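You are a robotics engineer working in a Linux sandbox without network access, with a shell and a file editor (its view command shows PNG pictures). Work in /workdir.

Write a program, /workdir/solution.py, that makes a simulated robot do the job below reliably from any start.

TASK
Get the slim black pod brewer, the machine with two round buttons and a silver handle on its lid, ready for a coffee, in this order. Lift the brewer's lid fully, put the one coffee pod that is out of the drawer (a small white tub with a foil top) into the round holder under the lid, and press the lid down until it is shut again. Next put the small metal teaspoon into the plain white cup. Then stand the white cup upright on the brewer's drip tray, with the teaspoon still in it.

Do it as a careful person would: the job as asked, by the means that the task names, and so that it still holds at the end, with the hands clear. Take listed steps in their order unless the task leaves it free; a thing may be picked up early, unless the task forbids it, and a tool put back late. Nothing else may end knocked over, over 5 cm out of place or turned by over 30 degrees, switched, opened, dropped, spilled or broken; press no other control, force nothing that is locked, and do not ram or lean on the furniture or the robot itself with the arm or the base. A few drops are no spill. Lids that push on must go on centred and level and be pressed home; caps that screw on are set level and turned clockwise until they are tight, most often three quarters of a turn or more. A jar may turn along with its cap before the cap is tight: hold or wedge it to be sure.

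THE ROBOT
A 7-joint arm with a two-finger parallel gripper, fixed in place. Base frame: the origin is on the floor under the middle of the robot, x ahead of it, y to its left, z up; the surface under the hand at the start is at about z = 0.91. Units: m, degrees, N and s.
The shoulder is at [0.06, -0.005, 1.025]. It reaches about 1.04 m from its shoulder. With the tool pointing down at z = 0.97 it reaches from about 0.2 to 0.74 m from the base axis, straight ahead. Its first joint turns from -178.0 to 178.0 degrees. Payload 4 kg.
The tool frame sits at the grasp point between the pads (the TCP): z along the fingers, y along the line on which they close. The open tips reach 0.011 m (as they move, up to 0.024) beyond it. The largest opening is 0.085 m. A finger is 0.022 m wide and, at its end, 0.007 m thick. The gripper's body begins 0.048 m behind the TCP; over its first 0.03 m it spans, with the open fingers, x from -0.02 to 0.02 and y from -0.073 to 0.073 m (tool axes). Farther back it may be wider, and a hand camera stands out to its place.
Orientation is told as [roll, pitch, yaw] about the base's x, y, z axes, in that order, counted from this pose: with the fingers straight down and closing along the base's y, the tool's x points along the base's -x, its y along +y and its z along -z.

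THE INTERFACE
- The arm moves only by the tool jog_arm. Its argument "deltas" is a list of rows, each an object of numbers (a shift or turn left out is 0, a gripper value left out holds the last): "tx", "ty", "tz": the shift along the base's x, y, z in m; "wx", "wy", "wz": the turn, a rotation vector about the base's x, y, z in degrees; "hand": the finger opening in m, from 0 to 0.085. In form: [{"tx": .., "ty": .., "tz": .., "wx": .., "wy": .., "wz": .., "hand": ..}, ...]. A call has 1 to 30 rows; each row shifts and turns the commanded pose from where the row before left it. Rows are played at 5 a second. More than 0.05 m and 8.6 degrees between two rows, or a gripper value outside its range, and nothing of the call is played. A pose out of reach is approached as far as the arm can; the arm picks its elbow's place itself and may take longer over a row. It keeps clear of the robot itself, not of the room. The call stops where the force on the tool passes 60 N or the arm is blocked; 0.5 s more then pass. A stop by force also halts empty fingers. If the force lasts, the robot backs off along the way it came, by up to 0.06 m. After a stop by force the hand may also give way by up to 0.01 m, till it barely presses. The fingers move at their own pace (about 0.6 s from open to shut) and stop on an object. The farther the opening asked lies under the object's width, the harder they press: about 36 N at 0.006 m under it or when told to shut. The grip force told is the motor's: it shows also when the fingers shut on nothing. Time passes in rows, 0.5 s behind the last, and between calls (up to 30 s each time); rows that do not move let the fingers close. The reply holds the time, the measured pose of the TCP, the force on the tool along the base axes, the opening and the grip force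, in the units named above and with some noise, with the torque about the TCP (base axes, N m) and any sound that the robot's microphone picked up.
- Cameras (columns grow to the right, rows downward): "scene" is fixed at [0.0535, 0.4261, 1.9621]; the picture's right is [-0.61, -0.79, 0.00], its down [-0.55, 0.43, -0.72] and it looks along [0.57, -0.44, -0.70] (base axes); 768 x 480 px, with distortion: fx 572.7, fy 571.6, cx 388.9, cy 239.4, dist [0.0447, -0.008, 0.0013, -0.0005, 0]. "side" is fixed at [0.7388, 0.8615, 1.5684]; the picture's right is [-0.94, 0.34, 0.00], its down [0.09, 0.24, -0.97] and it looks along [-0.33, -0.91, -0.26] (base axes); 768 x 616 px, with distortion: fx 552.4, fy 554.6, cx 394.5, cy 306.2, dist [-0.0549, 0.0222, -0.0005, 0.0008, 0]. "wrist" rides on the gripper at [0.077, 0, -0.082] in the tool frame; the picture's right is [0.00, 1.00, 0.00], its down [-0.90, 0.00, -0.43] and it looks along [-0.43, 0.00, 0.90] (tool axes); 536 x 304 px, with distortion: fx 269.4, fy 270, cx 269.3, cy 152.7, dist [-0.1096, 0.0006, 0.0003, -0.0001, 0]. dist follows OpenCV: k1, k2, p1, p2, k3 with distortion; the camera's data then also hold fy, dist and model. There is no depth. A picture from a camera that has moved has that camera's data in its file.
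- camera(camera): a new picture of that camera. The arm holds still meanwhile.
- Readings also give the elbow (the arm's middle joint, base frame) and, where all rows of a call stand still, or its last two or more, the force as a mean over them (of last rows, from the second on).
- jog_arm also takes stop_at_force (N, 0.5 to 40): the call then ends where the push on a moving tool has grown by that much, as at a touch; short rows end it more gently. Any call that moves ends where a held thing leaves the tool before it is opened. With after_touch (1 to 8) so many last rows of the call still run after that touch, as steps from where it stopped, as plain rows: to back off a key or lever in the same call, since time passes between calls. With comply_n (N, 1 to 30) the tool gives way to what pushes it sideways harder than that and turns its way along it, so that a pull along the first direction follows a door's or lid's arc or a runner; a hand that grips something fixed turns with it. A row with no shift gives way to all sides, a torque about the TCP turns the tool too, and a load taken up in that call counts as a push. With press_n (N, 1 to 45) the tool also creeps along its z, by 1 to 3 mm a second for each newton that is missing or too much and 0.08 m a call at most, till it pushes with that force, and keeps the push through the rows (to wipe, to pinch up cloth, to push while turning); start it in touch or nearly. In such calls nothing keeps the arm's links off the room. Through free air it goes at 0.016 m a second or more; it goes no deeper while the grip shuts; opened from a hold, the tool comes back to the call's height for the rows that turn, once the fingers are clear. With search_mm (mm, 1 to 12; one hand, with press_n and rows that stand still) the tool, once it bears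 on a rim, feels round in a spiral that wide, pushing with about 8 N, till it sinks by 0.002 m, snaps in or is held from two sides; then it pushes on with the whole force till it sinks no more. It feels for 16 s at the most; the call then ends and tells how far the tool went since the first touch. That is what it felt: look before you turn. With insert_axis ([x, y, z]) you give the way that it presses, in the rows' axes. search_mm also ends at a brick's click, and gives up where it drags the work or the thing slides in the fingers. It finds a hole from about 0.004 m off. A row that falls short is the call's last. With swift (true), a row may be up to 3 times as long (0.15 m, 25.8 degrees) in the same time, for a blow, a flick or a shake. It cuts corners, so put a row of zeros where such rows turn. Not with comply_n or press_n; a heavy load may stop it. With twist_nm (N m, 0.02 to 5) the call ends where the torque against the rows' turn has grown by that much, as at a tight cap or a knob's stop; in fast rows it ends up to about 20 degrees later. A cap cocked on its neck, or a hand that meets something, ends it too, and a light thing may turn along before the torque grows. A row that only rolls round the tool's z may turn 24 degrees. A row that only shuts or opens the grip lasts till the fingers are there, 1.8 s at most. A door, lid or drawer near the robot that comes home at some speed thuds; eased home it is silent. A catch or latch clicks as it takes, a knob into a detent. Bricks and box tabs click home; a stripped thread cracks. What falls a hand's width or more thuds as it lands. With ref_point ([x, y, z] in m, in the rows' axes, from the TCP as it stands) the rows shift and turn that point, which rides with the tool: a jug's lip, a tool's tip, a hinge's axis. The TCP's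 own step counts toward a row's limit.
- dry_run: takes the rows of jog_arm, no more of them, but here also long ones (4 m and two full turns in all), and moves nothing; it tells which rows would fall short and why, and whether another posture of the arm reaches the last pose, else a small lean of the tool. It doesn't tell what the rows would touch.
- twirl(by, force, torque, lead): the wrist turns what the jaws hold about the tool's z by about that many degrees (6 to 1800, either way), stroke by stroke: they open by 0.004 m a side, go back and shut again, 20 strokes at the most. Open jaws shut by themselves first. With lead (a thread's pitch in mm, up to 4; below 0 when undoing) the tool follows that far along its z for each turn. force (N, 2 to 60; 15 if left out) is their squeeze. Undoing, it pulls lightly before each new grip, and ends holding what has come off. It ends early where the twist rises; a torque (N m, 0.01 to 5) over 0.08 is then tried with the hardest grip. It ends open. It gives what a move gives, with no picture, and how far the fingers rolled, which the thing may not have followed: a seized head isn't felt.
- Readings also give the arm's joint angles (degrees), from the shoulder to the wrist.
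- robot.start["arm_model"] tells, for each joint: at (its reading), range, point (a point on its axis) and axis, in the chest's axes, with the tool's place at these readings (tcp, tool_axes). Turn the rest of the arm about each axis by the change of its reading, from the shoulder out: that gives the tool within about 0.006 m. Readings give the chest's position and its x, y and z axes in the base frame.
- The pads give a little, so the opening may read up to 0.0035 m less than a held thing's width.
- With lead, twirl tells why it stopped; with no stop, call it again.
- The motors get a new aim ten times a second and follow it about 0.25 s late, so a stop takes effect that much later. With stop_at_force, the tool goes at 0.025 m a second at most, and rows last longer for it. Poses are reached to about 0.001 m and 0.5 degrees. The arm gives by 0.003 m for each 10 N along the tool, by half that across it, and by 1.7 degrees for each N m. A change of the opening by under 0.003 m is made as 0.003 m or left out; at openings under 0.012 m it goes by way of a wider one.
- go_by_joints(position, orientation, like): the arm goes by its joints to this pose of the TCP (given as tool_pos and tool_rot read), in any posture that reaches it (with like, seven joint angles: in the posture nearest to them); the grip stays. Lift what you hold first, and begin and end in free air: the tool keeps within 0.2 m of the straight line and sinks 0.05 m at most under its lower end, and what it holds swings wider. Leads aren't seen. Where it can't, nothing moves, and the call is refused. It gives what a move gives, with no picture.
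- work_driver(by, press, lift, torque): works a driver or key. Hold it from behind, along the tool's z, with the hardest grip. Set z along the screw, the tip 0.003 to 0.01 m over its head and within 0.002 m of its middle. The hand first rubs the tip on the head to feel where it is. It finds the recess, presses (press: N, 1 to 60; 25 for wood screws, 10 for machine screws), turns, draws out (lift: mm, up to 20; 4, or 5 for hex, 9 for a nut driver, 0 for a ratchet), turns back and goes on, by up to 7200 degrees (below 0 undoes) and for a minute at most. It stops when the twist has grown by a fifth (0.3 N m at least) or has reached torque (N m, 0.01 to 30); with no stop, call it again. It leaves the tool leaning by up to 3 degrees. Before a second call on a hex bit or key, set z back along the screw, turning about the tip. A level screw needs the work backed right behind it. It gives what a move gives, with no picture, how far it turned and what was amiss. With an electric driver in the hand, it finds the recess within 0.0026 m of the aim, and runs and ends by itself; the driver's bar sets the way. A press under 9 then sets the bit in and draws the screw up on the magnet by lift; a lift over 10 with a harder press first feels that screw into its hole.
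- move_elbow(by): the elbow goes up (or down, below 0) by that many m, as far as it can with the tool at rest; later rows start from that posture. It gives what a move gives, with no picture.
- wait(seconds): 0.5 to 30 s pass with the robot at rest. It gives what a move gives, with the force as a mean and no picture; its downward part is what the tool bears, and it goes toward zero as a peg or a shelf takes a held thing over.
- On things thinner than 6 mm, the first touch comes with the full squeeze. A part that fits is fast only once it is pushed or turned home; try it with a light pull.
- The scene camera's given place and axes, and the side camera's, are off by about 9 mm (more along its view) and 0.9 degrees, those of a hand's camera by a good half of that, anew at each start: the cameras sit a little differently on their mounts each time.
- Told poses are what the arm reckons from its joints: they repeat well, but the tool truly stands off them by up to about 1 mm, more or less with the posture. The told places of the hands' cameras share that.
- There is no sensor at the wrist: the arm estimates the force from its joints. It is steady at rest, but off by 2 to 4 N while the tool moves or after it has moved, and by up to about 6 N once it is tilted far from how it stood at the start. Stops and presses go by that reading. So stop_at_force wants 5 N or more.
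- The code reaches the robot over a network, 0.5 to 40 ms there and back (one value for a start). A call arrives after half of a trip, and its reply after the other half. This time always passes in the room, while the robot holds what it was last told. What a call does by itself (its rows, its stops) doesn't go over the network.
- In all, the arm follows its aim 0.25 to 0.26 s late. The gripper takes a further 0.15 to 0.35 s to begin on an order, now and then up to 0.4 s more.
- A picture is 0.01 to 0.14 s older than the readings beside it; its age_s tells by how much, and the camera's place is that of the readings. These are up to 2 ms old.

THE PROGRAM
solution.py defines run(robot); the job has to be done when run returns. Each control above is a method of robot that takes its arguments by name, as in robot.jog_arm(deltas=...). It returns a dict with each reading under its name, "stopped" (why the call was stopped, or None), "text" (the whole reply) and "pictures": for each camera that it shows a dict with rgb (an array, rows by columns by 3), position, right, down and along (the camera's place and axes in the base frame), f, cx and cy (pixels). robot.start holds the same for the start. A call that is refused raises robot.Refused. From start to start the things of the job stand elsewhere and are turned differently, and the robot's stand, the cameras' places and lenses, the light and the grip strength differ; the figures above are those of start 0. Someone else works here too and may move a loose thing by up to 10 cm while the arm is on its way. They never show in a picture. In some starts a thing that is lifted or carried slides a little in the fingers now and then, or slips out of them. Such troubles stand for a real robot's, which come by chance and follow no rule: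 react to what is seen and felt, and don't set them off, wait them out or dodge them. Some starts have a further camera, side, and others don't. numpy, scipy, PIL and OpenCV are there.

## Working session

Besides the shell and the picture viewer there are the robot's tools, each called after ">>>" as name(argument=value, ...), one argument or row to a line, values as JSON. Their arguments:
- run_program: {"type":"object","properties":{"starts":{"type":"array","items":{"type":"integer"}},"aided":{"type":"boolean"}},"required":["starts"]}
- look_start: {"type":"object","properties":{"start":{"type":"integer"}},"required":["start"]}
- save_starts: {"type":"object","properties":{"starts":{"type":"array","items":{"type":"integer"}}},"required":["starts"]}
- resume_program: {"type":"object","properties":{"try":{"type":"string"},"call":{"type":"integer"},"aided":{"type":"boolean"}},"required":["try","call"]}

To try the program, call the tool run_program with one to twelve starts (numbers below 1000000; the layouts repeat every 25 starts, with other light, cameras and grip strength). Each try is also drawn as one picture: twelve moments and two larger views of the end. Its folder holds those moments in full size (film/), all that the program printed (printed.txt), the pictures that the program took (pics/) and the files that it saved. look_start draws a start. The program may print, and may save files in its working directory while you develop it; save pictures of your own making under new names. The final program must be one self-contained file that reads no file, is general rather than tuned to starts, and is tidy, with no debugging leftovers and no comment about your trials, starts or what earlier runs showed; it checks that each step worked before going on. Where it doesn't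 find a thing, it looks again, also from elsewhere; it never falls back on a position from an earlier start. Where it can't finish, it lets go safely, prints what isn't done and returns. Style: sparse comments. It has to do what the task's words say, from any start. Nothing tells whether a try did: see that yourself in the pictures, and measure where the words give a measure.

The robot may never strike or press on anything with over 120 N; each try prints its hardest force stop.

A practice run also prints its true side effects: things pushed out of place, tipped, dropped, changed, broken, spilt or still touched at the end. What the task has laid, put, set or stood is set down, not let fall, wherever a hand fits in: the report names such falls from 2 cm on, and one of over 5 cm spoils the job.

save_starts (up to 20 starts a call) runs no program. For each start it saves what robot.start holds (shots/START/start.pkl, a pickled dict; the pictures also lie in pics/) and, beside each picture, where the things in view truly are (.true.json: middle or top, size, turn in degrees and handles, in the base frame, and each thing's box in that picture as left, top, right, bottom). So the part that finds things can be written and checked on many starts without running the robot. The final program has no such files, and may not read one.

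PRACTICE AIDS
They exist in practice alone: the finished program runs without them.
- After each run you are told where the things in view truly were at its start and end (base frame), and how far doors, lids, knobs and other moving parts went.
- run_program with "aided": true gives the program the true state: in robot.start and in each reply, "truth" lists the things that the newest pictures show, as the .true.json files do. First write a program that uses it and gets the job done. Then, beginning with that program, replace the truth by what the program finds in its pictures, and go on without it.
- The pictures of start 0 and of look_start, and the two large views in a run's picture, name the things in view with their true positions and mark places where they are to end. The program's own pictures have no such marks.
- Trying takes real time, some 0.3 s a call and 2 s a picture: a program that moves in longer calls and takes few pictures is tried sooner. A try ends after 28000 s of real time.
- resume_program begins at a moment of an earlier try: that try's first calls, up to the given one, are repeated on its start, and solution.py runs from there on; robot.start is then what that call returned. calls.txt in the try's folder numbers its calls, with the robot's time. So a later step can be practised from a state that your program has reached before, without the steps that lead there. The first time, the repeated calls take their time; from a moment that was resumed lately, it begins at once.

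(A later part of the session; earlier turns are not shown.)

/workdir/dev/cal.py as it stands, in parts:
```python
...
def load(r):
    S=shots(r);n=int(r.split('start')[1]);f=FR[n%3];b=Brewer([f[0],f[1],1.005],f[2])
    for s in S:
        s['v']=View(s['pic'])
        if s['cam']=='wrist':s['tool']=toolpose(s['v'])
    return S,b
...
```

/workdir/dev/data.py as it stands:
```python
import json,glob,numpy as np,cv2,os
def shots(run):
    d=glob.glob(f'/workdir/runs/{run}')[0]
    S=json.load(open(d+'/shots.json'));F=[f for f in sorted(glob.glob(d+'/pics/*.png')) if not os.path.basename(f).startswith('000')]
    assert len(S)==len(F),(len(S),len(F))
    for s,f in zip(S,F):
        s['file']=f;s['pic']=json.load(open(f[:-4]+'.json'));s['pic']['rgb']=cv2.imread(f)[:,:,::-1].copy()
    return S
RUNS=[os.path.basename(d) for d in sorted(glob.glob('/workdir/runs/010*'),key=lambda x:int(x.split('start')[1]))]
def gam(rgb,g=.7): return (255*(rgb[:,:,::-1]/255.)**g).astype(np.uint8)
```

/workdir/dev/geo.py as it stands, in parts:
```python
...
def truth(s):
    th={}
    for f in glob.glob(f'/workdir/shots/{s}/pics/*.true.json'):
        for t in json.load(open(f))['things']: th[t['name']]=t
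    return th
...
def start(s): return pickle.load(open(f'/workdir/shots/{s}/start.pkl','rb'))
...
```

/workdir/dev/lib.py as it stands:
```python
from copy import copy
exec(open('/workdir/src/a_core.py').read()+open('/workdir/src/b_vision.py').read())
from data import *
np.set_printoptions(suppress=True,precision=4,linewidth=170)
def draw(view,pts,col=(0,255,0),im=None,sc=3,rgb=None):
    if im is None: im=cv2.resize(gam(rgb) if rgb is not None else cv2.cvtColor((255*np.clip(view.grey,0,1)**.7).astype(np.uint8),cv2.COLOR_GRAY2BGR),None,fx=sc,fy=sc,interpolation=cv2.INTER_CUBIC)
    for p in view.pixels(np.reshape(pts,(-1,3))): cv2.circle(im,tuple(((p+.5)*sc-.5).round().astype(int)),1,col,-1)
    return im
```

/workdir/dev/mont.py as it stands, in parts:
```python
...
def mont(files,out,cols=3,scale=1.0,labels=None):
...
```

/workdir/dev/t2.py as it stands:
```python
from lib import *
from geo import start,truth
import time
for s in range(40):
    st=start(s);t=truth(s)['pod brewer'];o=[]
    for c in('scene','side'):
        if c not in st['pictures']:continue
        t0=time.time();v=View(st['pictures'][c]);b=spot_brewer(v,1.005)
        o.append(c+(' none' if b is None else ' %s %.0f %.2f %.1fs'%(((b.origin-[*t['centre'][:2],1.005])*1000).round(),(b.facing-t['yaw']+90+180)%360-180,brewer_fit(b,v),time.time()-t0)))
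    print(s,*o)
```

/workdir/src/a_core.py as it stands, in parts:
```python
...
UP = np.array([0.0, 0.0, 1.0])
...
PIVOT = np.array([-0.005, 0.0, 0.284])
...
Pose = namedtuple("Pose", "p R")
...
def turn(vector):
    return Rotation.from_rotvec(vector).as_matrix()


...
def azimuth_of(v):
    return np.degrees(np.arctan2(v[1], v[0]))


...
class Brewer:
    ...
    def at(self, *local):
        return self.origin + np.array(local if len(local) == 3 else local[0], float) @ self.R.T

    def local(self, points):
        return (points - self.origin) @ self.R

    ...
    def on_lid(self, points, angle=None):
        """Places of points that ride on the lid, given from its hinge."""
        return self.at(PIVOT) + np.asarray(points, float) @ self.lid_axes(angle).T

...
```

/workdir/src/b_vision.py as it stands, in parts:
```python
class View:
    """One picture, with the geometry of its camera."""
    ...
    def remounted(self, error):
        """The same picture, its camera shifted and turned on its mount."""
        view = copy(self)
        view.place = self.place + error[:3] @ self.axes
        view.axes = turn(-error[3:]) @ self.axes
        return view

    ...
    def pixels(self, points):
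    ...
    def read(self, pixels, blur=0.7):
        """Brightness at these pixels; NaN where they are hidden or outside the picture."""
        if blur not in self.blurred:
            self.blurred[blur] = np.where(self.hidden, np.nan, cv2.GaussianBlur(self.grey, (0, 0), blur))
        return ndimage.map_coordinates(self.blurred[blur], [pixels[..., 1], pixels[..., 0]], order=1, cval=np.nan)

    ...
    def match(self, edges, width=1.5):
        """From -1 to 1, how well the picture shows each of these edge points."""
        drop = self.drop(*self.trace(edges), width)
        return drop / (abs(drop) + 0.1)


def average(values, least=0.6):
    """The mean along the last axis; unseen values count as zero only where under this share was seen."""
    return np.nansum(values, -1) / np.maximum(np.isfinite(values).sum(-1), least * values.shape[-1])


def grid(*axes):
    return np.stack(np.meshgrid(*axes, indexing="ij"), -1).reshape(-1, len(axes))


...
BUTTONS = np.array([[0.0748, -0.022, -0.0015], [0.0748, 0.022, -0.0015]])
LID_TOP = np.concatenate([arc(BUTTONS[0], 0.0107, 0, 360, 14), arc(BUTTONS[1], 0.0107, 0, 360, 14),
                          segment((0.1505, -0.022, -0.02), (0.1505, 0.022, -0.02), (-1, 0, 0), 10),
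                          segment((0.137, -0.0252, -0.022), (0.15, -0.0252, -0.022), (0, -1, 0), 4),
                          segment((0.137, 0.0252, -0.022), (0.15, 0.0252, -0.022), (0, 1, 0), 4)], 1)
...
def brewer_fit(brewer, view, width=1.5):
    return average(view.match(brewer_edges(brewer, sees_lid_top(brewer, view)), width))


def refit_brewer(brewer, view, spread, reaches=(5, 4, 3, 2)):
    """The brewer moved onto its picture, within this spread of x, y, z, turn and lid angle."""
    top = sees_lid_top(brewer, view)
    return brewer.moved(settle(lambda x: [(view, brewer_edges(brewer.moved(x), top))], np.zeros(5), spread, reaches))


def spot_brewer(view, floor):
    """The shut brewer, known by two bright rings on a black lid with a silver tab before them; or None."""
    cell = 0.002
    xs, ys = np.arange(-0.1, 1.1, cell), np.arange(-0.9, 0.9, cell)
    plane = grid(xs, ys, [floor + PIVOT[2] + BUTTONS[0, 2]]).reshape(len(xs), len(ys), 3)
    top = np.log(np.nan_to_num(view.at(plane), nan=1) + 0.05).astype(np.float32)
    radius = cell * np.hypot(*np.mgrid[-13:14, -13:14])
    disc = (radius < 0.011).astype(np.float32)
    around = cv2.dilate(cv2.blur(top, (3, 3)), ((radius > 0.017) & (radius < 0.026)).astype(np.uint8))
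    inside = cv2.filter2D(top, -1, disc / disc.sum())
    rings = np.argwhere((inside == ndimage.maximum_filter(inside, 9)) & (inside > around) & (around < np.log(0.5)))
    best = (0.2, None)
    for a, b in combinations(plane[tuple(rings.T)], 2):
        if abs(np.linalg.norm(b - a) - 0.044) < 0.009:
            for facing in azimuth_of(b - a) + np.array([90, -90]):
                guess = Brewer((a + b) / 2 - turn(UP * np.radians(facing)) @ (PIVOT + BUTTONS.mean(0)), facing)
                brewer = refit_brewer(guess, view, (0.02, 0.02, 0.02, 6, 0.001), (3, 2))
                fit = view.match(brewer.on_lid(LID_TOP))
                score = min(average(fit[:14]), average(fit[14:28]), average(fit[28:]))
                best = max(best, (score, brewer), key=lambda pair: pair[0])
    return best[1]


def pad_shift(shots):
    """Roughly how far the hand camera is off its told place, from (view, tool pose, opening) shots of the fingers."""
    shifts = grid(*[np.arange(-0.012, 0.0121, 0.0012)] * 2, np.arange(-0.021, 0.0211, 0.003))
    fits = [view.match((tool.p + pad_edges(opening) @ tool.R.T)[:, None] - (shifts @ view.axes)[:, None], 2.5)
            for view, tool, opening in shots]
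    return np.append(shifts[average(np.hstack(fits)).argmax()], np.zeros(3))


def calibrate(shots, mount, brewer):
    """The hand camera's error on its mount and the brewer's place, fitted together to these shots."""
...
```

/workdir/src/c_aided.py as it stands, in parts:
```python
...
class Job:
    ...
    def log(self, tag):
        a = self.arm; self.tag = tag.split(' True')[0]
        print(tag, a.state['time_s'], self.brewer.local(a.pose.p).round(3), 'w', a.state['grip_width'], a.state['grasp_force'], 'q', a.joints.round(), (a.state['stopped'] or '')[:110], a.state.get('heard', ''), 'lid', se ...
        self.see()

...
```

View /workdir/start0/pics/000_scene.png

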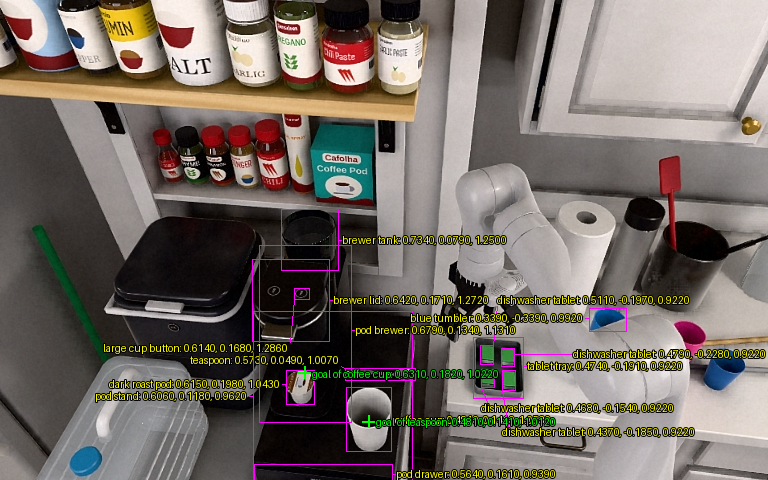

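```bash
cd /workdir/dev; cat mont.py; cat > m1.py <<'E'
from lib import *
import sys
S=shots(sys.argv[1]);idx=[int(x) for x in sys.argv[2].split(',')] if len(sys.argv)>2 else range(len(S))
ims=[]
for i in idx:
    s=S[i]
    if s['cam']!='wrist':continue
    im=cv2.resize(gam(s['pic']['rgb']),(402,228),interpolation=cv2.INTER_AREA);cv2.putText(im,f"{i} {s['tag']}",(4,14),0,.5,(0,255,0),1);ims.append(im)
while len(ims)%4: ims.append(ims[0]*0)
cv2.imwrite('/workdir/v/m.png',np.vstack([np.hstack(ims[k:k+4]) for k in range(0,len(ims),4)]))
E
python m1.py 010_start10; cat ../runs/010_start10/log.txt | head -70 | cut -c1-170
```

```text
import cv2,sys,numpy as np
def mont(files,out,cols=3,scale=1.0,labels=None):
    ims=[cv2.imread(f) if isinstance(f,str) else f for f in files]
    ims=[cv2.resize(i,None,fx=scale,fy=scale,interpolation=cv2.INTER_AREA if scale<1 else cv2.INTER_CUBIC) for i in ims]
    h=max(i.shape[0] for i in ims);w=max(i.shape[1] for i in ims)
    rows=(len(ims)+cols-1)//cols
    M=np.zeros((rows*h,cols*w,3),np.uint8)
    for k,i in enumerate(ims):
        r,c=divmod(k,cols);M[r*h:r*h+i.shape[0],c*w:c*w+i.shape[1]]=i
        if labels is not None: cv2.putText(M,str(labels[k]),(c*w+3,r*h+16),0,0.5,(0,255,255),1)
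    cv2.imwrite(out,M)
       dark roast pod [0.09  0.001 0.038] 0 0 in tool [-0.066  0.266  0.086]
       teaspoon [0.015 0.135 0.002] 0 0 in tool [-0.024  0.119  0.122]
       coffee cup [0.145 0.135 0.048] 0 0 in tool [0.068 0.211 0.076]
       pod brewer ((0.608, 0.064, 1.131), -135.0, 0)
start [-0.052  0.236  0.124]
out 1.7 [0.12  0.286 0.204] w 0.0851 0.1 q [   2.   -6.   12.   82.    1.  104. -170.]   lid 0.0
swing look True cost 1.20 want [ 18.  11. -60.  83.  74. 106. -96.] 6.9 [0.2  0.02 0.31] w 0.0851 0.1 q [ 21.  12. -56.  82.  75. 106. -96.]   lid 0.0
look2 10.3 [0.2  0.04 0.25] w 0.0 21.2 q [  36.   17.  -44.  101.   81.  111. -120.]   lid 0.0
under 11.4 [0.157 0.006 0.233] w 0.0 21.2 q [  35.   20.  -36.  110.   93.  104. -127.]   lid 0.0
lift 16.1 [0.071 0.006 0.406] w 0.0 20.7 q [ 23.   6. -30.  90.  94.  83. -96.]   lid 0.0
       dark roast pod [ 0.089 -0.     0.038] 0 0 in tool [-0.368 -0.009 -0.014]
back 18.2 [0.168 0.02  0.33 ] w 0.0851 0.2 q [ 32.  12. -37.  76.  73. 103. -91.]   lid 80.0
swing podlook True cost 0.40 want [  68.   28.    0.  104.   69.   95. -134.] 21.2 [0.21 0.01 0.12] w 0.0851 0.1 q [  68.   28.    0.  104.   69.   95. -134.]   lid 80.0
prepod 22.5 [0.155 0.007 0.079] w 0.0701 0.1 q [  62.   30.    2.  110.   74.   87. -140.]   lid 80.0
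pod 23.8 [ 0.097 -0.     0.066] w 0.0701 0.1 q [  56.   31.    5.  111.   79.   80. -141.]   lid 80.0
grip 25.4 [ 0.097 -0.     0.067] w 0.0416 18.2 q [  56.   31.    5.  111.   79.   80. -141.]   lid 80.0
       dark roast pod [ 0.09  -0.001  0.038] 1 0 in tool [-0.026  0.     0.013]
carry 26.1 [0.097 0.001 0.078] w 0.0416 17.5 q [  56.   30.    5.  111.   79.   80. -140.]   lid 80.0
       dark roast pod [0.09  0.001 0.05 ] 1 0 in tool [-0.026  0.     0.013]
carry 27.4 [0.18  0.007 0.096] w 0.0416 18.1 q [  65.   29.    1.  107.   71.   90. -138.]   lid 80.0
       dark roast pod [0.173 0.007 0.067] 1 0 in tool [-0.026  0.     0.013]
carry 29.8 [0.172 0.002 0.319] w 0.0416 17.5 q [  64.   16.    2.   82.   76.  100. -100.]   lid 80.0
       dark roast pod [0.165 0.001 0.29 ] 1 0 in tool [-0.027 -0.     0.013]
carry 31.1 [0.073 0.001 0.317] w 0.0416 17.9 q [ 54.  13.   6.  86.  77.  86. -98.]   lid 80.0
       dark roast pod [ 0.065 -0.     0.288] 1 0 in tool [-0.027  0.     0.014]
       dark roast pod [ 0.065 -0.     0.289] 1 0 in tool [-0.026  0.     0.013]
down 32.0 [0.074 0.    0.278] w 0.0416 17.6 q [  54.   14.    6.   92.   78.   85. -105.]   lid 80.0
       dark roast pod [ 0.066 -0.     0.249] 1 0 in tool [-0.027  0.     0.013]
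touch 34.2 [0.073 0.001 0.267] w 0.0416 17.8 q [  54.   15.    6.   93.   78.   84. -107.] stopped in row 8: the force on the tool changed by as much as was asked; the co
       dark roast pod [0.066 0.001 0.238] 1 0 in tool [-0.027  0.001  0.013]
release 35.4 [0.073 0.001 0.267] w 0.0504 0.1 q [  54.   15.    6.   93.   78.   84. -107.]   lid 80.0
       dark roast pod [ 0.065 -0.     0.224] 8 0 in tool [-0.04  -0.     0.017]
away 36.9 [0.15 0.02 0.33] w 0.0504 0.1 q [ 58.   8.   0.  77.  65.  95. -87.]   lid 80.0
swing hook True cost 1.29 want [ 40. -18.  52.  93. -61.  50.  74.] 49.4 [0.037 0.096 0.44 ] w 0.0 20.8 q [ 40. -20.  51.  94. -60.  50.  74.]   lid 80.0
hook 53.8 [0.129 0.017 0.383] w 0.0 21.2 q [ 41. -22.  30. 110. -66.  22.  78.]   lid 80.0
swing press True cost 0.97 want [ 55.   3.   0.  77.  68.  84. -77.] 65.3 [0.128 0.006 0.39 ] w 0.0 21.6 q [ 54.   3.  -2.  76.  68.  85. -77.]   lid 27.6
press 67.4 [0.156 0.007 0.297] w 0.0 20.8 q [ 56.   4.  -4.  93.  71.  83. -94.]   lid 27.6
home 70.3 [0.156 0.007 0.283] w 0.0 16.5 q [ 56.   4.  -5.  96.  72.  82. -97.] stopped in row 12: the force on the tool changed by as much as was asked; the commanded po
away 71.9 [0.199 0.03  0.31 ] w 0.0848 0.1 q [ 60.   3.  -9.  92.  70.  92. -95.]   lid -0.0
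swing spoonlook True cost 1.26 want [   8.   11.  -70.  102.   60.  110. -124.] 75.9 [0.2  0.12 0.19] w 0.0848 0.0 q [  13.   13.  -64.  101.   61.  110. -124.]   lid -0.
spoonlook2 77.4 [0.1   0.151 0.171] w 0.0848 0.0 q [  -6.   -2.  -50.  108.   55.   79. -103.]   lid -0.0
swing prespoon True cost 0.43 want [ -11.   11.   -0.   84.  -14.   76. -122.] 84.2 [0.015 0.122 0.11 ] w 0.0355 0.0 q [ -14.   11.   -4.   84.  -13.   76. -122.]   lid -
spoon 85.9 [0.015 0.095 0.036] w 0.0355 0.0 q [ -12.   16.   -4.   92.  -14.   63. -122.]   lid -0.0
touch 88.4 [0.014 0.096 0.025] w 0.0355 0.7 q [ -12.   16.   -4.   94.  -15.   61. -121.] stopped in row 10: the force on the tool changed by as much as was asked; the co
up 89.1 [0.014 0.096 0.026] w 0.0355 0.1 q [ -12.   16.   -4.   94.  -15.   61. -121.]   lid -0.0
grip 90.4 [0.014 0.096 0.027] w 0.0099 25.6 q [ -12.   16.   -4.   94.  -15.   61. -121.]   lid -0.0
       teaspoon [0.015 0.135 0.003] -1 0 in tool [0.044 0.    0.011]
lift 91.4 [0.015 0.096 0.054] w 0.0099 25.5 q [ -11.   14.   -4.   90.  -13.   66. -123.]   lid -0.0
       teaspoon [0.016 0.136 0.031] 0 1 in tool [0.045 0.    0.011]
carry 92.8 [0.014 0.126 0.124] w 0.0099 25.6 q [ -14.   11.   -2.   82.  -14.   79. -121.]   lid -0.0
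       teaspoon [0.014 0.165 0.101] 0 0 in tool [ 0.044 -0.     0.011]
carry 94.3 [0.085 0.134 0.205] w 0.0099 26.0 q [-25.  -7.   6. 103. -49.  75. -94.]   lid -0.0
       teaspoon [0.085 0.154 0.164] 0 32 in tool [0.044 0.    0.011]
carry 95.8 [0.145 0.135 0.211] w 0.0099 25.9 q [-27. -10.  18. 133. -80.  82. -58.]   lid -0.0
       teaspoon [0.146 0.132 0.165] 0 63 in tool [0.045 0.    0.012]
in 98.0 [0.145 0.123 0.116] w 0.0099 25.8 q [-26.   4.  19. 145. -85.  83. -32.]   lid -0.0
       teaspoon [0.146 0.12  0.07 ] 0 62 in tool [0.045 0.    0.011]
release 99.1 [0.145 0.123 0.117] w 0.0248 0.0 q [-26.   4.  19. 144. -85.  82. -32.]   lid -0.0
       teaspoon [0.146 0.117 0.066] 0 64 in tool [0.049 0.001 0.015]
       coffee cup [0.144 0.134 0.048] 0 0 in tool [ 0.07  -0.001  0.001]
away 101.5 [0.145 0.185 0.215] w 0.0248 0.1 q [ -36.  -14.   -7.   96.  -35.   87. -108.]   lid -0.0
clear 103.1 [0.185 0.185 0.255] w 0.0851 0.2 q [ -34.  -18.   -7.   92.  -35.   93. -114.]   lid -0.0
swing cuplook True cost 1.60 want [  29.   15.  -55.  112.   61.  114. -137.] 109.4 [0.215 0.135 0.166] w 0.0851 0.0 q [  33.   16.  -50.  110.   61.  113. -137.]   lid -
precup 110.9 [0.217 0.135 0.077] w 0.0851 0.0 q [  56.   33.  -27.  123.   61.  112. -165.]   lid -0.0
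cup 112.5 [0.148 0.134 0.071] w 0.0851 0.0 q [  57.   29.  -12.  129.   70.   98. -161.]   lid -0.0
grip 113.6 [0.147 0.134 0.071] w 0.0712 17.9 q [  56.   29.  -12.  129.   70.   98. -161.]   lid -0.0
carry 114.5 [0.147 0.134 0.097] w 0.0712 17.6 q [  56.   26.  -12.  128.   70.  100. -156.]   lid -0.0
       teaspoon [0.146 0.117 0.092] 0 64 in tool [-0.005 -0.016  0.002]
       coffee cup [0.144 0.134 0.073] 0 1 in tool [-0.023  0.001  0.005]
carry 116.5 [0.161 0.001 0.097] w 0.0712 17.6 q [  55.   36.   -9.  104.   77.  101. -142.]   lid -0.0
```

View /workdir/v/m.png

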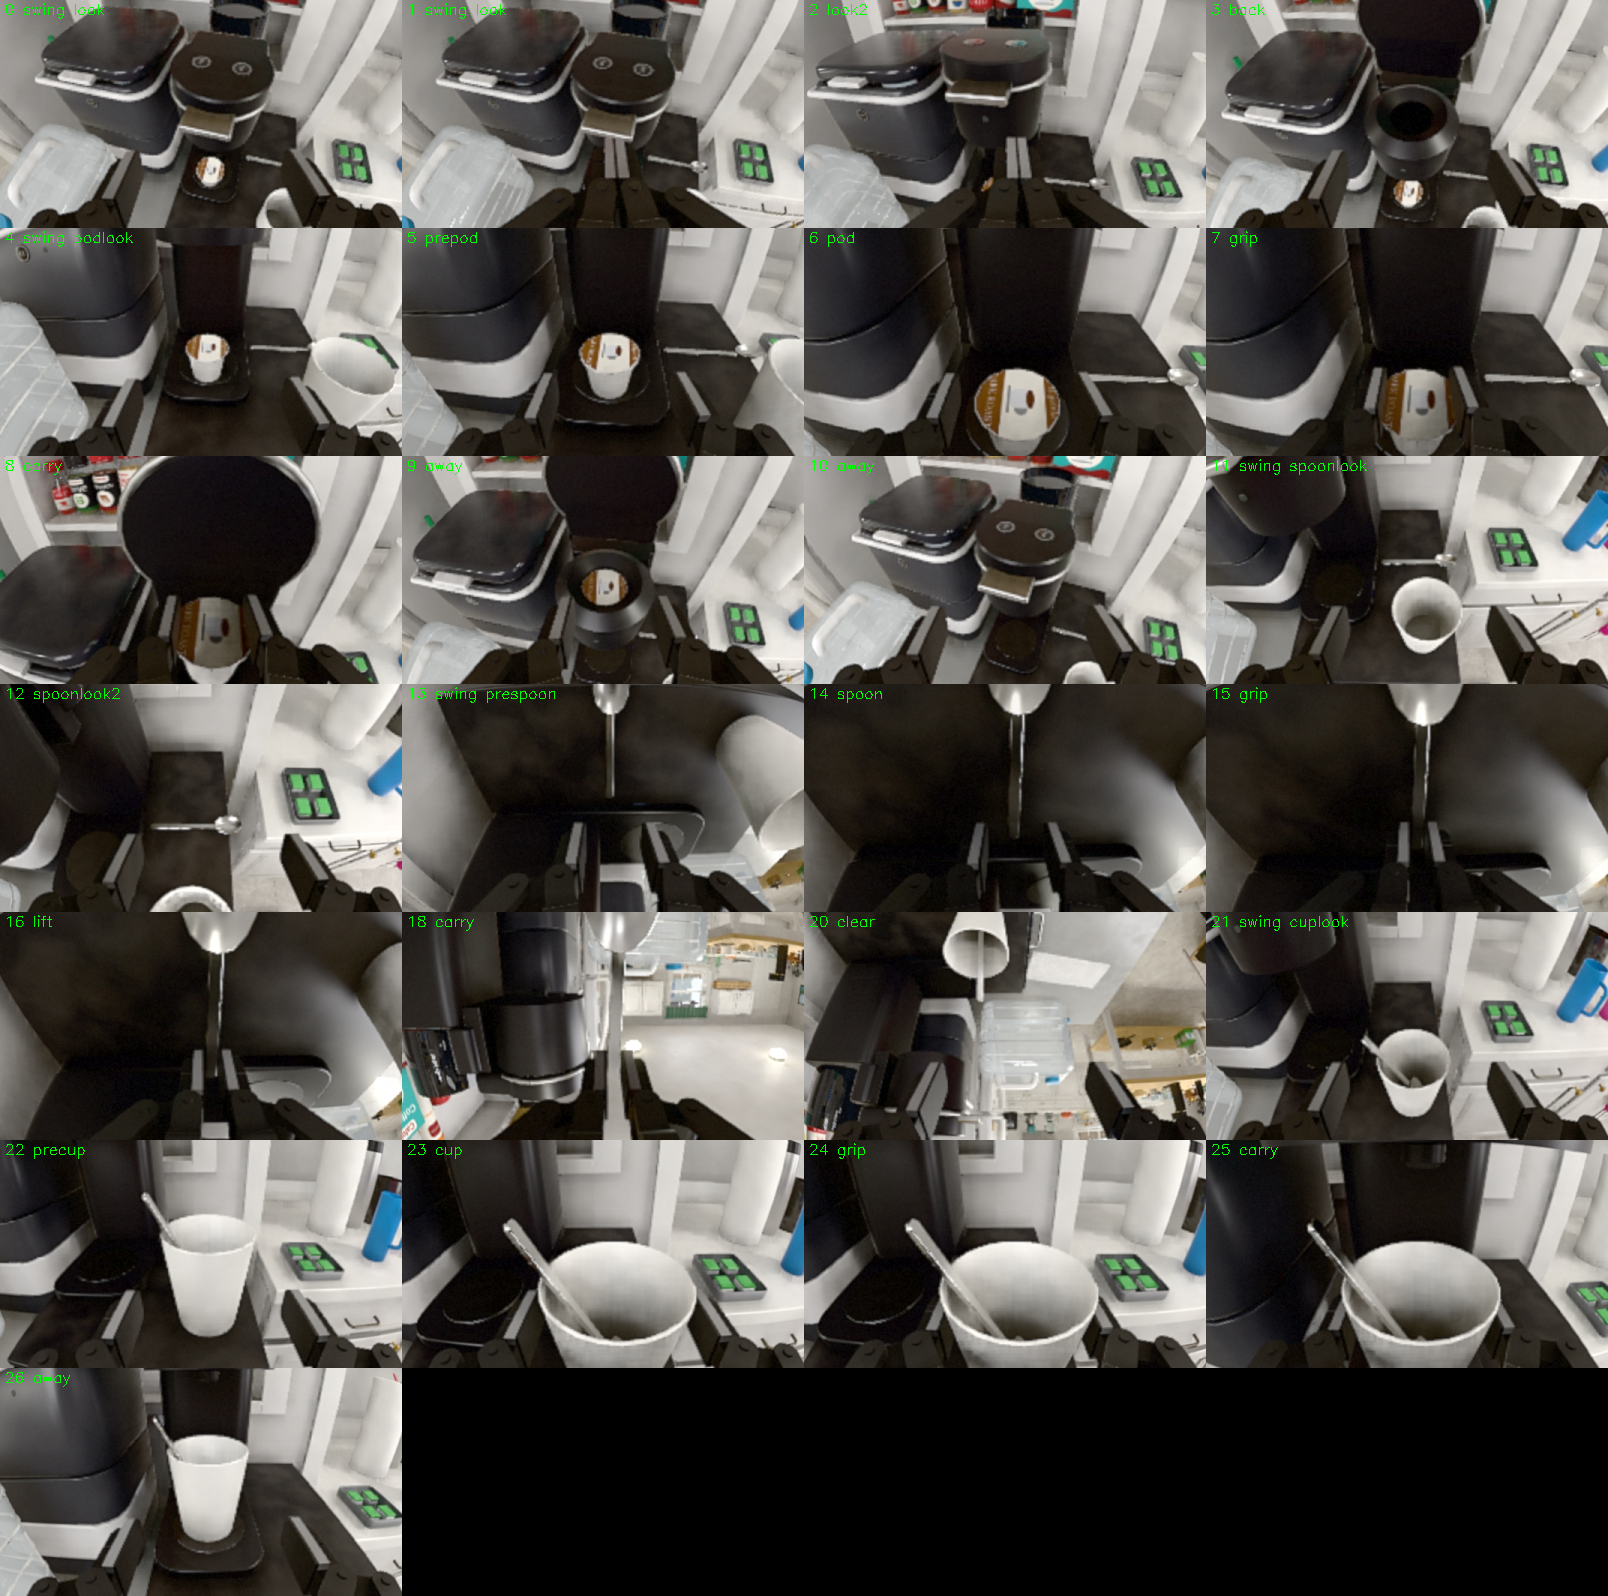

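```bash
cd /workdir/dev; cat > t3.py <<'E'
from lib import *
from geo import start,truth
ims=[]
for s in (17,23,26,2,5,0):
    st=start(s);t=truth(s)['pod brewer'];v=View(st['pictures']['scene']);b=Brewer([*t['centre'][:2],1.005],t['yaw']-90)
    c=v.pixels(b.on_lid([.09,0,0])).astype(int)
    im=draw(v,b.on_lid(LID_TOP)[0][::3],rgb=st['pictures']['scene']['rgb'],sc=4)
    ims.append(im[max(0,(c[1]-60)*4):,max(0,(c[0]-60)*4):][:480,:480])
from mont import mont
mont(ims,'/workdir/v/m.png')
E
python t3.py
```

```text
(no output)
```

View /workdir/v/m.png

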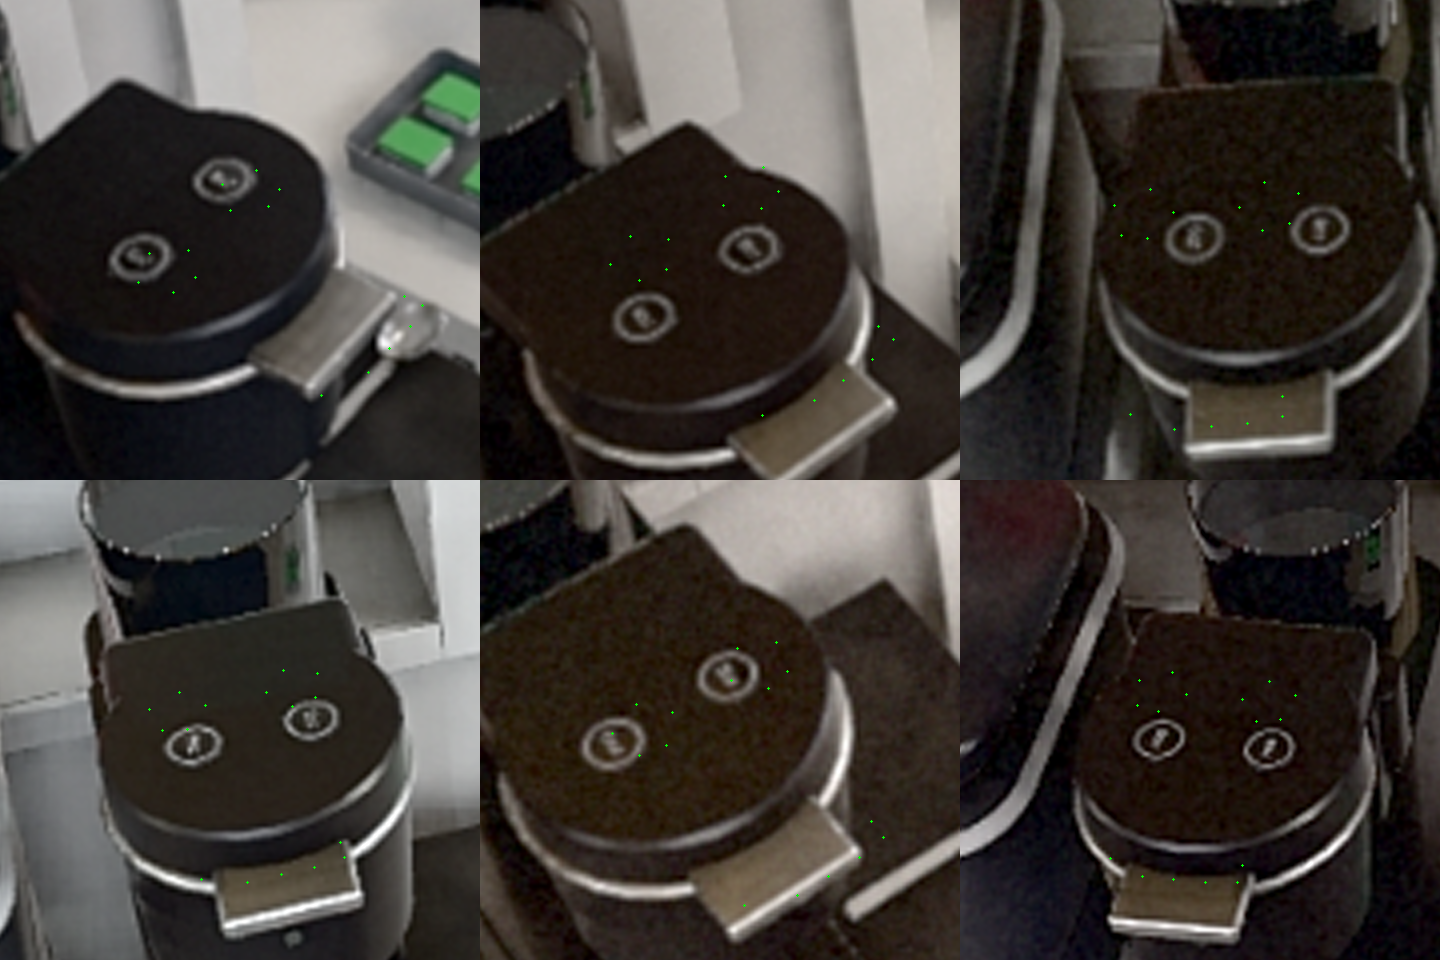

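```bash
cd /workdir/dev; cat > t3.py <<'E'
from lib import *
from geo import start,truth
for s in (17,23,26,2,5,0):
    st=start(s);t=truth(s)['pod brewer'];view=View(st['pictures']['scene']);b=Brewer([*t['centre'][:2],1.005],t['yaw']-90)
    floor=1.005
    cell = 0.002
    xs, ys = np.arange(-0.1, 1.1, cell), np.arange(-0.9, 0.9, cell)
    plane = grid(xs, ys, [floor + PIVOT[2] + BUTTONS[0, 2]]).reshape(len(xs), len(ys), 3)
    top = np.log(np.nan_to_num(view.at(plane), nan=1) + 0.05).astype(np.float32)
    radius = cell * np.hypot(*np.mgrid[-13:14, -13:14])
    disc = (radius < 0.011).astype(np.float32)
    around = cv2.dilate(cv2.blur(top, (3, 3)), ((radius > 0.017) & (radius < 0.026)).astype(np.uint8))
    inside = cv2.filter2D(top, -1, disc / disc.sum())
    pk=np.argwhere((inside == ndimage.maximum_filter(inside, 9)))
    near=[p for p in pk if np.linalg.norm(plane[tuple(p)]-b.on_lid(BUTTONS.mean(0)))<.05]
    print(s,[(tuple((b.local(plane[tuple(p)])[:2]*1000).round()),round(float(inside[tuple(p)]),2),round(float(around[tuple(p)]),2)) for p in near if around[tuple(p)]<-.5])
    rings = np.argwhere((inside == ndimage.maximum_filter(inside, 9)) & (inside > around) & (around < np.log(0.5)))
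    print('  n',len(rings))
    for a, b in combinations(plane[tuple(rings.T)], 2):
        if abs(np.linalg.norm(b - a) - 0.044) < 0.009:
            for facing in azimuth_of(b - a) + np.array([90, -90]):
                guess = Brewer((a + b) / 2 - turn(UP * np.radians(facing)) @ (PIVOT + BUTTONS.mean(0)), facing)
                brewer = refit_brewer(guess, view, (0.02, 0.02, 0.02, 6, 0.001), (3, 2))
                fit = view.match(brewer.on_lid(LID_TOP))
                print('   ',round(facing),np.round([average(fit[:14]), average(fit[14:28]), average(fit[28:38]),average(fit[38:])],2),brewer.origin)
E
python t3.py | sed 's/np.float64//g'
```

```text
17 [(((59.0), (21.0)), -1.52, -2.29), (((59.0), (-23.0)), -1.71, -2.44)]
  n 7
    180 [ 0.57  0.58 -0.69  0.24] [0.5412 0.4303 1.0124]
    0 [ 0.58  0.56 -0.    0.01] [0.403  0.429  1.0105]
23 [(((93.0), (7.0)), -1.58, -2.16), (((93.0), (-37.0)), -1.58, -2.19)]
  n 4
    180 [ 0.57  0.56 -0.74  0.75] [0.5252 0.4345 0.9892]
    0 [ 0.56  0.57 -0.02 -0.  ] [0.3854 0.4339 0.9893]
26 [(((82.0), (40.0)), -1.56, -2.22), (((82.0), (-3.0)), -1.57, -2.23), (((64.0), (-41.0)), -1.76, -1.04)]
  n 5
    135 [ 0.57  0.58 -0.81  0.75] [0.5952 0.054  0.9917]
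    -45 [ 0.58  0.57  0.08 -0.02] [0.4897 0.158  1.0039]
2 [(((89.0), (25.0)), -1.45, -2.09), (((89.0), (-19.0)), -1.39, -2.04)]
  n 6
    180 [0.56 0.53 0.78 0.71] [0.5355 0.4208 0.9869]
    0 [ 0.59  0.6  -0.01 -0.02] [0.3783 0.4219 1.0027]
    3 [ 0.09  0.08 -0.01  0.07] [0.4353 0.5697 1.005 ]
    -177 [0.05 0.1  0.6  0.12] [0.5746 0.573  1.0045]
5 [(((69.0), (-33.0)), -1.36, -2.0), (((67.0), (11.0)), -1.43, -2.02), (((27.0), (3.0)), -2.13, -2.08)]
  n 4
    3 [0.59 0.62 0.   0.01] [0.393  0.4353 1.0108]
    -177 [0.58 0.56 0.7  0.69] [0.5452 0.4349 0.9936]
0 [(((93.0), (28.0)), -1.68, -2.25), (((94.0), (-16.0)), -1.67, -2.19)]
  n 3
    137 [0.5  0.49 0.79 0.71] [0.683  0.1372 0.9764]
    -43 [ 0.54  0.53  0.05 -0.04] [0.5655 0.2418 0.9966]
```

```bash
cd /workdir; python - <<'E'
p='src/b_vision.py';s=open(p).read()
s=s.replace("(0.02, 0.02, 0.02, 6, 0.001), (3, 2))","(0.02, 0.02, 0.002, 6, 0.001))")
s=s.replace("average(fit[28:]))\n                best = max","average(abs(fit[28:])))\n                best = max").replace("best = (0.2, None)","best = (0.3, None)")
open(p,'w').write(s)
E
cd dev; python t2.py
```

```text
0 scene [ -8.   8. -14.] 1 0.56 0.2s side [-4. -4. -7.] -1 0.67 0.2s
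1 scene [ 5.  6. -4.] 0 0.59 0.2s side none
2 scene [-9. -4. -8.] 0 0.61 0.2s side [-15.  -5.  -1.] 0 0.60 0.2s
3 scene [-13.  -5.  -2.] -0 0.63 0.2s side [14. 19. -1.] 1 0.49 0.2s
4 scene [-3. -4. -5.] -1 0.58 0.2s side [ -6. -18.  -9.] -1 0.63 0.2s
5 scene [ 4. 12. -2.] 1 0.60 0.2s side [ 21. -26.  -5.] 0 0.63 0.2s
6 scene [ 6. -7. -1.] 1 0.41 0.2s side [  4. -13. -11.] -4 0.59 0.2s
7 scene [-14. -18.  -2.] -0 0.62 0.2s side [-11. -22. -10.] -4 0.54 0.2s
8 scene [ 4. -3.  0.] -0 0.61 0.2s side [ 10. -26. -12.] -1 0.53 0.2s
9 scene [  7.   8. -12.] -1 0.44 0.2s side [ -5. -35.   0.] -6 0.52 0.3s
10 scene [  7. -17.  -0.] -0 0.60 0.2s side [ 0. -8. -1.] -0 0.64 0.2s
11 scene [-2.  4. -2.] 0 0.62 0.2s side [ 17. -16.   1.] -6 0.57 0.2s
12 scene [ 10. -15.  -9.] -0 0.62 0.3s side none
13 scene [ -4. -16.  -4.] -0 0.60 0.3s side [ -2. -10. -17.] -1 0.54 0.2s
14 scene [ 4. -1. -6.] -0 0.54 0.2s side [ 7.  2. -1.] 3 0.59 0.2s
15 scene [-20. -32.  -5.] -3 0.48 0.2s side [-80. 125.   0.] 176 0.51 0.2s
16 scene [  8. -20.  -1.] 1 0.61 0.2s side [18. -2.  5.] 4 0.52 0.2s
17 scene [14. -2. -2.] -1 0.27 0.2s side [ 14. -15.   1.] -5 0.52 0.2s
18 scene [6. 4. 0.] -1 0.60 0.2s side [  4. -22.  -2.] 0 0.64 0.2s
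19 scene [-25.  22.  -2.] -0 0.35 0.2s side [  1. -10.  -6.] -1 0.58 0.2s
20 scene [10. 12. -3.] 1 0.58 0.2s side [  7. -14.  -4.] 2 0.67 0.2s
21 scene [ 17. -16.  -0.] -2 0.47 0.2s side none
22 scene [-23.  -1.  -3.] -1 0.48 0.3s side [12. -7.  0.] -1 0.64 0.2s
23 scene [ -0.   5. -26.] 0 0.51 0.2s side [-20.  -4.  -2.] 0 0.58 0.2s
24 scene [ 13. -15.  -0.] -2 0.55 0.2s side [  6. -15.   1.] -2 0.66 0.2s
25 scene [-1.  0. -6.] 0 0.60 0.2s side [ -8. -17.  -2.] -5 0.59 0.2s
26 scene [ -5. -15. -24.] 0 0.56 0.2s side [ 10. -21. -10.] -1 0.56 0.2s
27 scene [19. -9. -0.] -0 0.62 0.2s side [ 11. -26.  -8.] 1 0.68 0.2s
28 scene [ 1.  2. -1.] 0 0.45 0.2s side [ -8. -24.  -0.] -4 0.53 0.2s
29 scene [15. 17. -0.] 1 0.60 0.3s side [ -7. -28.   1.] -2 0.54 0.3s
30 scene [-19.   0.  -1.] -1 0.35 0.2s side [ 13.  -5. -14.] -3 0.55 0.2s
31 scene [ 10. -36.   2.] -1 0.64 0.2s side [ -9. -16. -16.] -1 0.59 0.2s
32 scene [  9.   2. -17.] -1 0.60 0.2s side [ -1. -10.  -5.] 1 0.62 0.2s
33 scene [ -4. -19. -14.] -0 0.59 0.2s side [19. -9. -8.] 0 0.62 0.2s
34 scene [  8.  18. -11.] 0 0.62 0.2s side none
35 scene [  3. -10.  -7.] 1 0.62 0.3s side [  2. -14.  -2.] -0 0.55 0.3s
36 scene [ 24. -14.  -0.] -1 0.50 0.2s side [ 10. -13. -24.] -1 0.60 0.2s
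37 scene [ 5. -3.  0.] -0 0.64 0.3s side [ -5. -22.  -7.] -0 0.66 0.2s
38 scene [11. -1. -2.] 1 0.63 0.2s side [ -3. -26.  -0.] -1 0.57 0.2s
39 scene [17. 16.  1.] 1 0.59 0.2s side none
```

```bash
cd /workdir; python - <<'E'
p='src/b_vision.py';s=open(p).read()
old=s[s.index("        if abs(np.linalg.norm(b - a) - 0.044)"):s.index("    return best[1]\n\n\ndef pad_shift")]
new='''        if abs(np.linalg.norm(b - a) - 0.044) < 0.009:
            front = np.cross(UP, b - a)
            facing = azimuth_of(front if front @ a < 0 else -front)
            guess = Brewer((a + b) / 2 - turn(UP * np.radians(facing)) @ (PIVOT + BUTTONS.mean(0)), facing)
            brewer = refit_brewer(guess, view, (0.02, 0.02, 0.0005, 6, 0.001))
            fit = view.match(brewer.on_lid(LID_TOP))
            score = min(average(fit[:14]), average(fit[14:28]), average(abs(fit[28:])))
            best = max(best, (score, brewer), key=lambda pair: pair[0])
'''
s=s.replace(old,new)
s=s.replace('"""The shut brewer, known by two bright rings on a black lid with a silver tab before them; or None."""','"""The shut brewer that faces the robot, known by two bright rings and a silver tab on its black lid; or None."""')
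open(p,'w').write(s)
E
cd dev; python t2.py | awk '{print}' | grep -c none; python t2.py | head -20
cat > t4.py <<'E'
from lib import *
import pickle,time
J=pickle.load(open('joint.pkl','rb'))
x=J if isinstance(J,np.ndarray) else J['x'] if isinstance(J,dict) else J[0]
rng=np.random.default_rng(0);out={}
for k,r in enumerate(RUNS):
    S=shots(r);t=S[0]['truth']['pod brewer'];B=Brewer([*t['centre'][:2],1.005],t['yaw']-90)
    sh=[(View(s['pic']),Pose(np.array(s['p']),np.array(s['R'])),s['w']) for s in S[:3]]
    t0=time.time();m=pad_shift(sh[:2]);t1=time.time()
    b=spot_brewer(sh[0][0].remounted(m),1.005)
    if b is None: print(r,'none');continue
    e0=B.local(b.origin)*1000
    m2,b2=calibrate(sh[:2],m,b);e1=B.local(b2.origin)*1000
    m3,b3=calibrate(sh,m2,b2)
    print(r[4:],'pad',(m[:3]*1000).round(),'spot',e0.round(),'| cal',e1.round(1),round((b2.facing-B.facing+180)%360-180,1),'| cal3',(B.local(b3.origin)*1000).round(1),round((b3.facing-B.facing+180)%360-180,1),'dm',((m3-x[28+6*k:34+6*k])*1000).round(1),'%.1f %.1f'%(t1-t0,time.time()-t1), round(brewer_fit(b3,sh[0][0].remounted(m3)),2))
    out[r]=m3
pickle.dump(out,open('m3.pkl','wb'))
E
python t4.py
```

```text
5
0 scene [-19.  12.  -0.] 1 0.29 0.2s side [-1. 10. -0.] -1 0.61 0.2s
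1 scene [ 2.  7. -0.] 0 0.48 0.2s side none
2 scene [-18.  -3.  -0.] 0 0.41 0.2s side [-17.  -5.  -0.] 0 0.60 0.2s
3 scene [-15.  -3.  -0.] -0 0.62 0.2s side [15. 20. -0.] 1 0.49 0.2s
4 scene [-6.  0. -0.] -1 0.55 0.2s side [ 3.  5. -1.] 0 0.56 0.2s
5 scene [ 2. 13. -0.] 1 0.58 0.2s side [ 15. -17.  -0.] -2 0.62 0.2s
6 scene [ 5. -6. -0.] 1 0.38 0.2s side [ 5. 11. -0.] -4 0.37 0.2s
7 scene [-15. -16.  -0.] 0 0.61 0.2s side [-8. -7. -0.] -5 0.43 0.2s
8 scene [ 5. -3.  0.] -0 0.61 0.2s side [ 3.  3. -0.] -0 0.44 0.2s
9 scene [ 3. 25. -0.] -1 0.25 0.2s side [ -5. -36.   0.] -6 0.51 0.2s
10 scene [  7. -17.  -0.] -1 0.60 0.2s side [ 0. -6. -0.] -0 0.64 0.2s
11 scene [-3.  3. -0.] 0 0.61 0.2s side [ 19. -18.   0.] -6 0.56 0.2s
12 scene [ 5. -9. -0.] -0 0.42 0.2s side none
13 scene [ -6. -13.  -0.] 0 0.58 0.2s side [-8. 25. -0.] 0 0.25 0.2s
14 scene [ 0.  0. -0.] -0 0.38 0.2s side [ 3.  2. -0.] 3 0.59 0.2s
15 scene [-19. -26.  -0.] -3 0.45 0.2s side [16. 28.  0.] 3 0.52 0.2s
16 scene [  7. -20.  -0.] 0 0.60 0.2s side [ 32. -10.   0.] 4 0.50 0.2s
17 scene [12.  0. -0.] -0 0.25 0.2s side [ 18. -18.   0.] -5 0.51 0.2s
18 scene [6. 4. 0.] -1 0.60 0.2s side [  5. -18.  -0.] 1 0.64 0.2s
19 scene [-26.  23.  -0.] -0 0.33 0.2s side [ 4.  1. -0.] -1 0.55 0.2s
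start6 pad [ 6.  1. 12.] spot [-1. -4. -1.] | cal [-2.5 -1.2 -1.3] 0.3 | cal3 [-1.8 -1.2 -0.7] 0.5 dm [-0.8 -0.1  0.   0.3  6.3 -4.4] 0.3 0.4 0.68
start8 pad [-0.  4. -6.] spot [-2.  0. -2.] | cal [-3.4 -0.9 -2.3] 0.3 | cal3 [-2.8 -0.7 -1.6] 0.5 dm [-1.1 -0.3 -0.2 -2.1  7.7 -4.1] 0.3 0.4 0.67
start9 pad [-2. -1. -6.] spot [-2. -1. -1.] | cal [-3.  -1.3 -1.9] 0.5 | cal3 [-1.8 -1.2 -0.3] 0.7 dm [-1.1  0.3 -0.2  3.6  7.2 -5.9] 0.3 0.4 0.66
start10 pad [-7.  1. -3.] spot [-3. -3. -0.] | cal [-3.6 -0.9 -1.1] 0.3 | cal3 [-2.8 -0.6 -0.9] 0.4 dm [-1.3 -0.1 -0.3  0.   6.7 -0.9] 0.3 0.4 0.67
start11 pad [-0. -1.  9.] spot [-2. -2. -1.] | cal [-3.3 -1.  -2.1] 0.3 | cal3 [-2.2 -0.8 -1.1] 0.4 dm [-0.2 -0.4 -0.1 -2.9  3.  -5.7] 0.3 0.4 0.66
start12 pad [5. 4. 9.] spot [-3. -1. -1.] | cal [-3.  -1.2 -0.6] 0.2 | cal3 [-2.2 -0.9 -0.3] 0.4 dm [ 0.2  0.5 -0.4  5.   0.7  0.1] 0.4 0.4 0.67
start13 pad [4. 5. 3.] spot [-3.  1.  0.] | cal [-3.7 -1.2 -0.9] 0.4 | cal3 [-3.2 -1.2 -1.1] 0.4 dm [ 0.3  0.9 -0.6  3.9 -1.3 -1.5] 0.3 0.4 0.68
start14 pad [-2.  2. -3.] spot [-1. -3. -2.] | cal [-3.3 -0.5 -2.4] 0.2 | cal3 [-2.5 -0.2 -0.9] 0.3 dm [ 0.2  0.4 -0.   2.7  2.4 -0.3] 0.3 0.4 0.67
start15 pad [ 1. -4.  3.] spot [-3. -3. -3.] | cal [-2.8 -0.7 -1.9] 0.1 | cal3 [-2.  -0.3 -1. ] 0.3 dm [-0.5 -0.  -0.5 -0.4  6.2 -4.1] 0.3 0.4 0.64
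start16 pad [ -2.   7. -12.] spot [-2. -2. -1.] | cal [-4.3 -0.3 -3.7] 0.5 | cal3 [-3.3 -0.  -0.5] 0.5 dm [-0.3  0.8 -0.8  4.9  4.6  1.1] 0.3 0.4 0.67
start17 pad [-2. -0. -3.] spot [-3. -4. -3.] | cal [-3.5 -1.3 -1.8] 0.5 | cal3 [-2.3 -1.3 -0.3] 0.6 dm [ 0.8  0.8 -0.7  4.5 -3.9  0.1] 0.3 0.4 0.64
start18 pad [ 4. -6.  6.] spot [-3. -1. -0.] | cal [-2.8 -0.8 -2.8] 0.2 | cal3 [-1.4 -0.1 -0.6] 0.3 dm [-0.7 -0.3 -0.1 -1.   7.7 -1.3] 0.4 0.4 0.65
```

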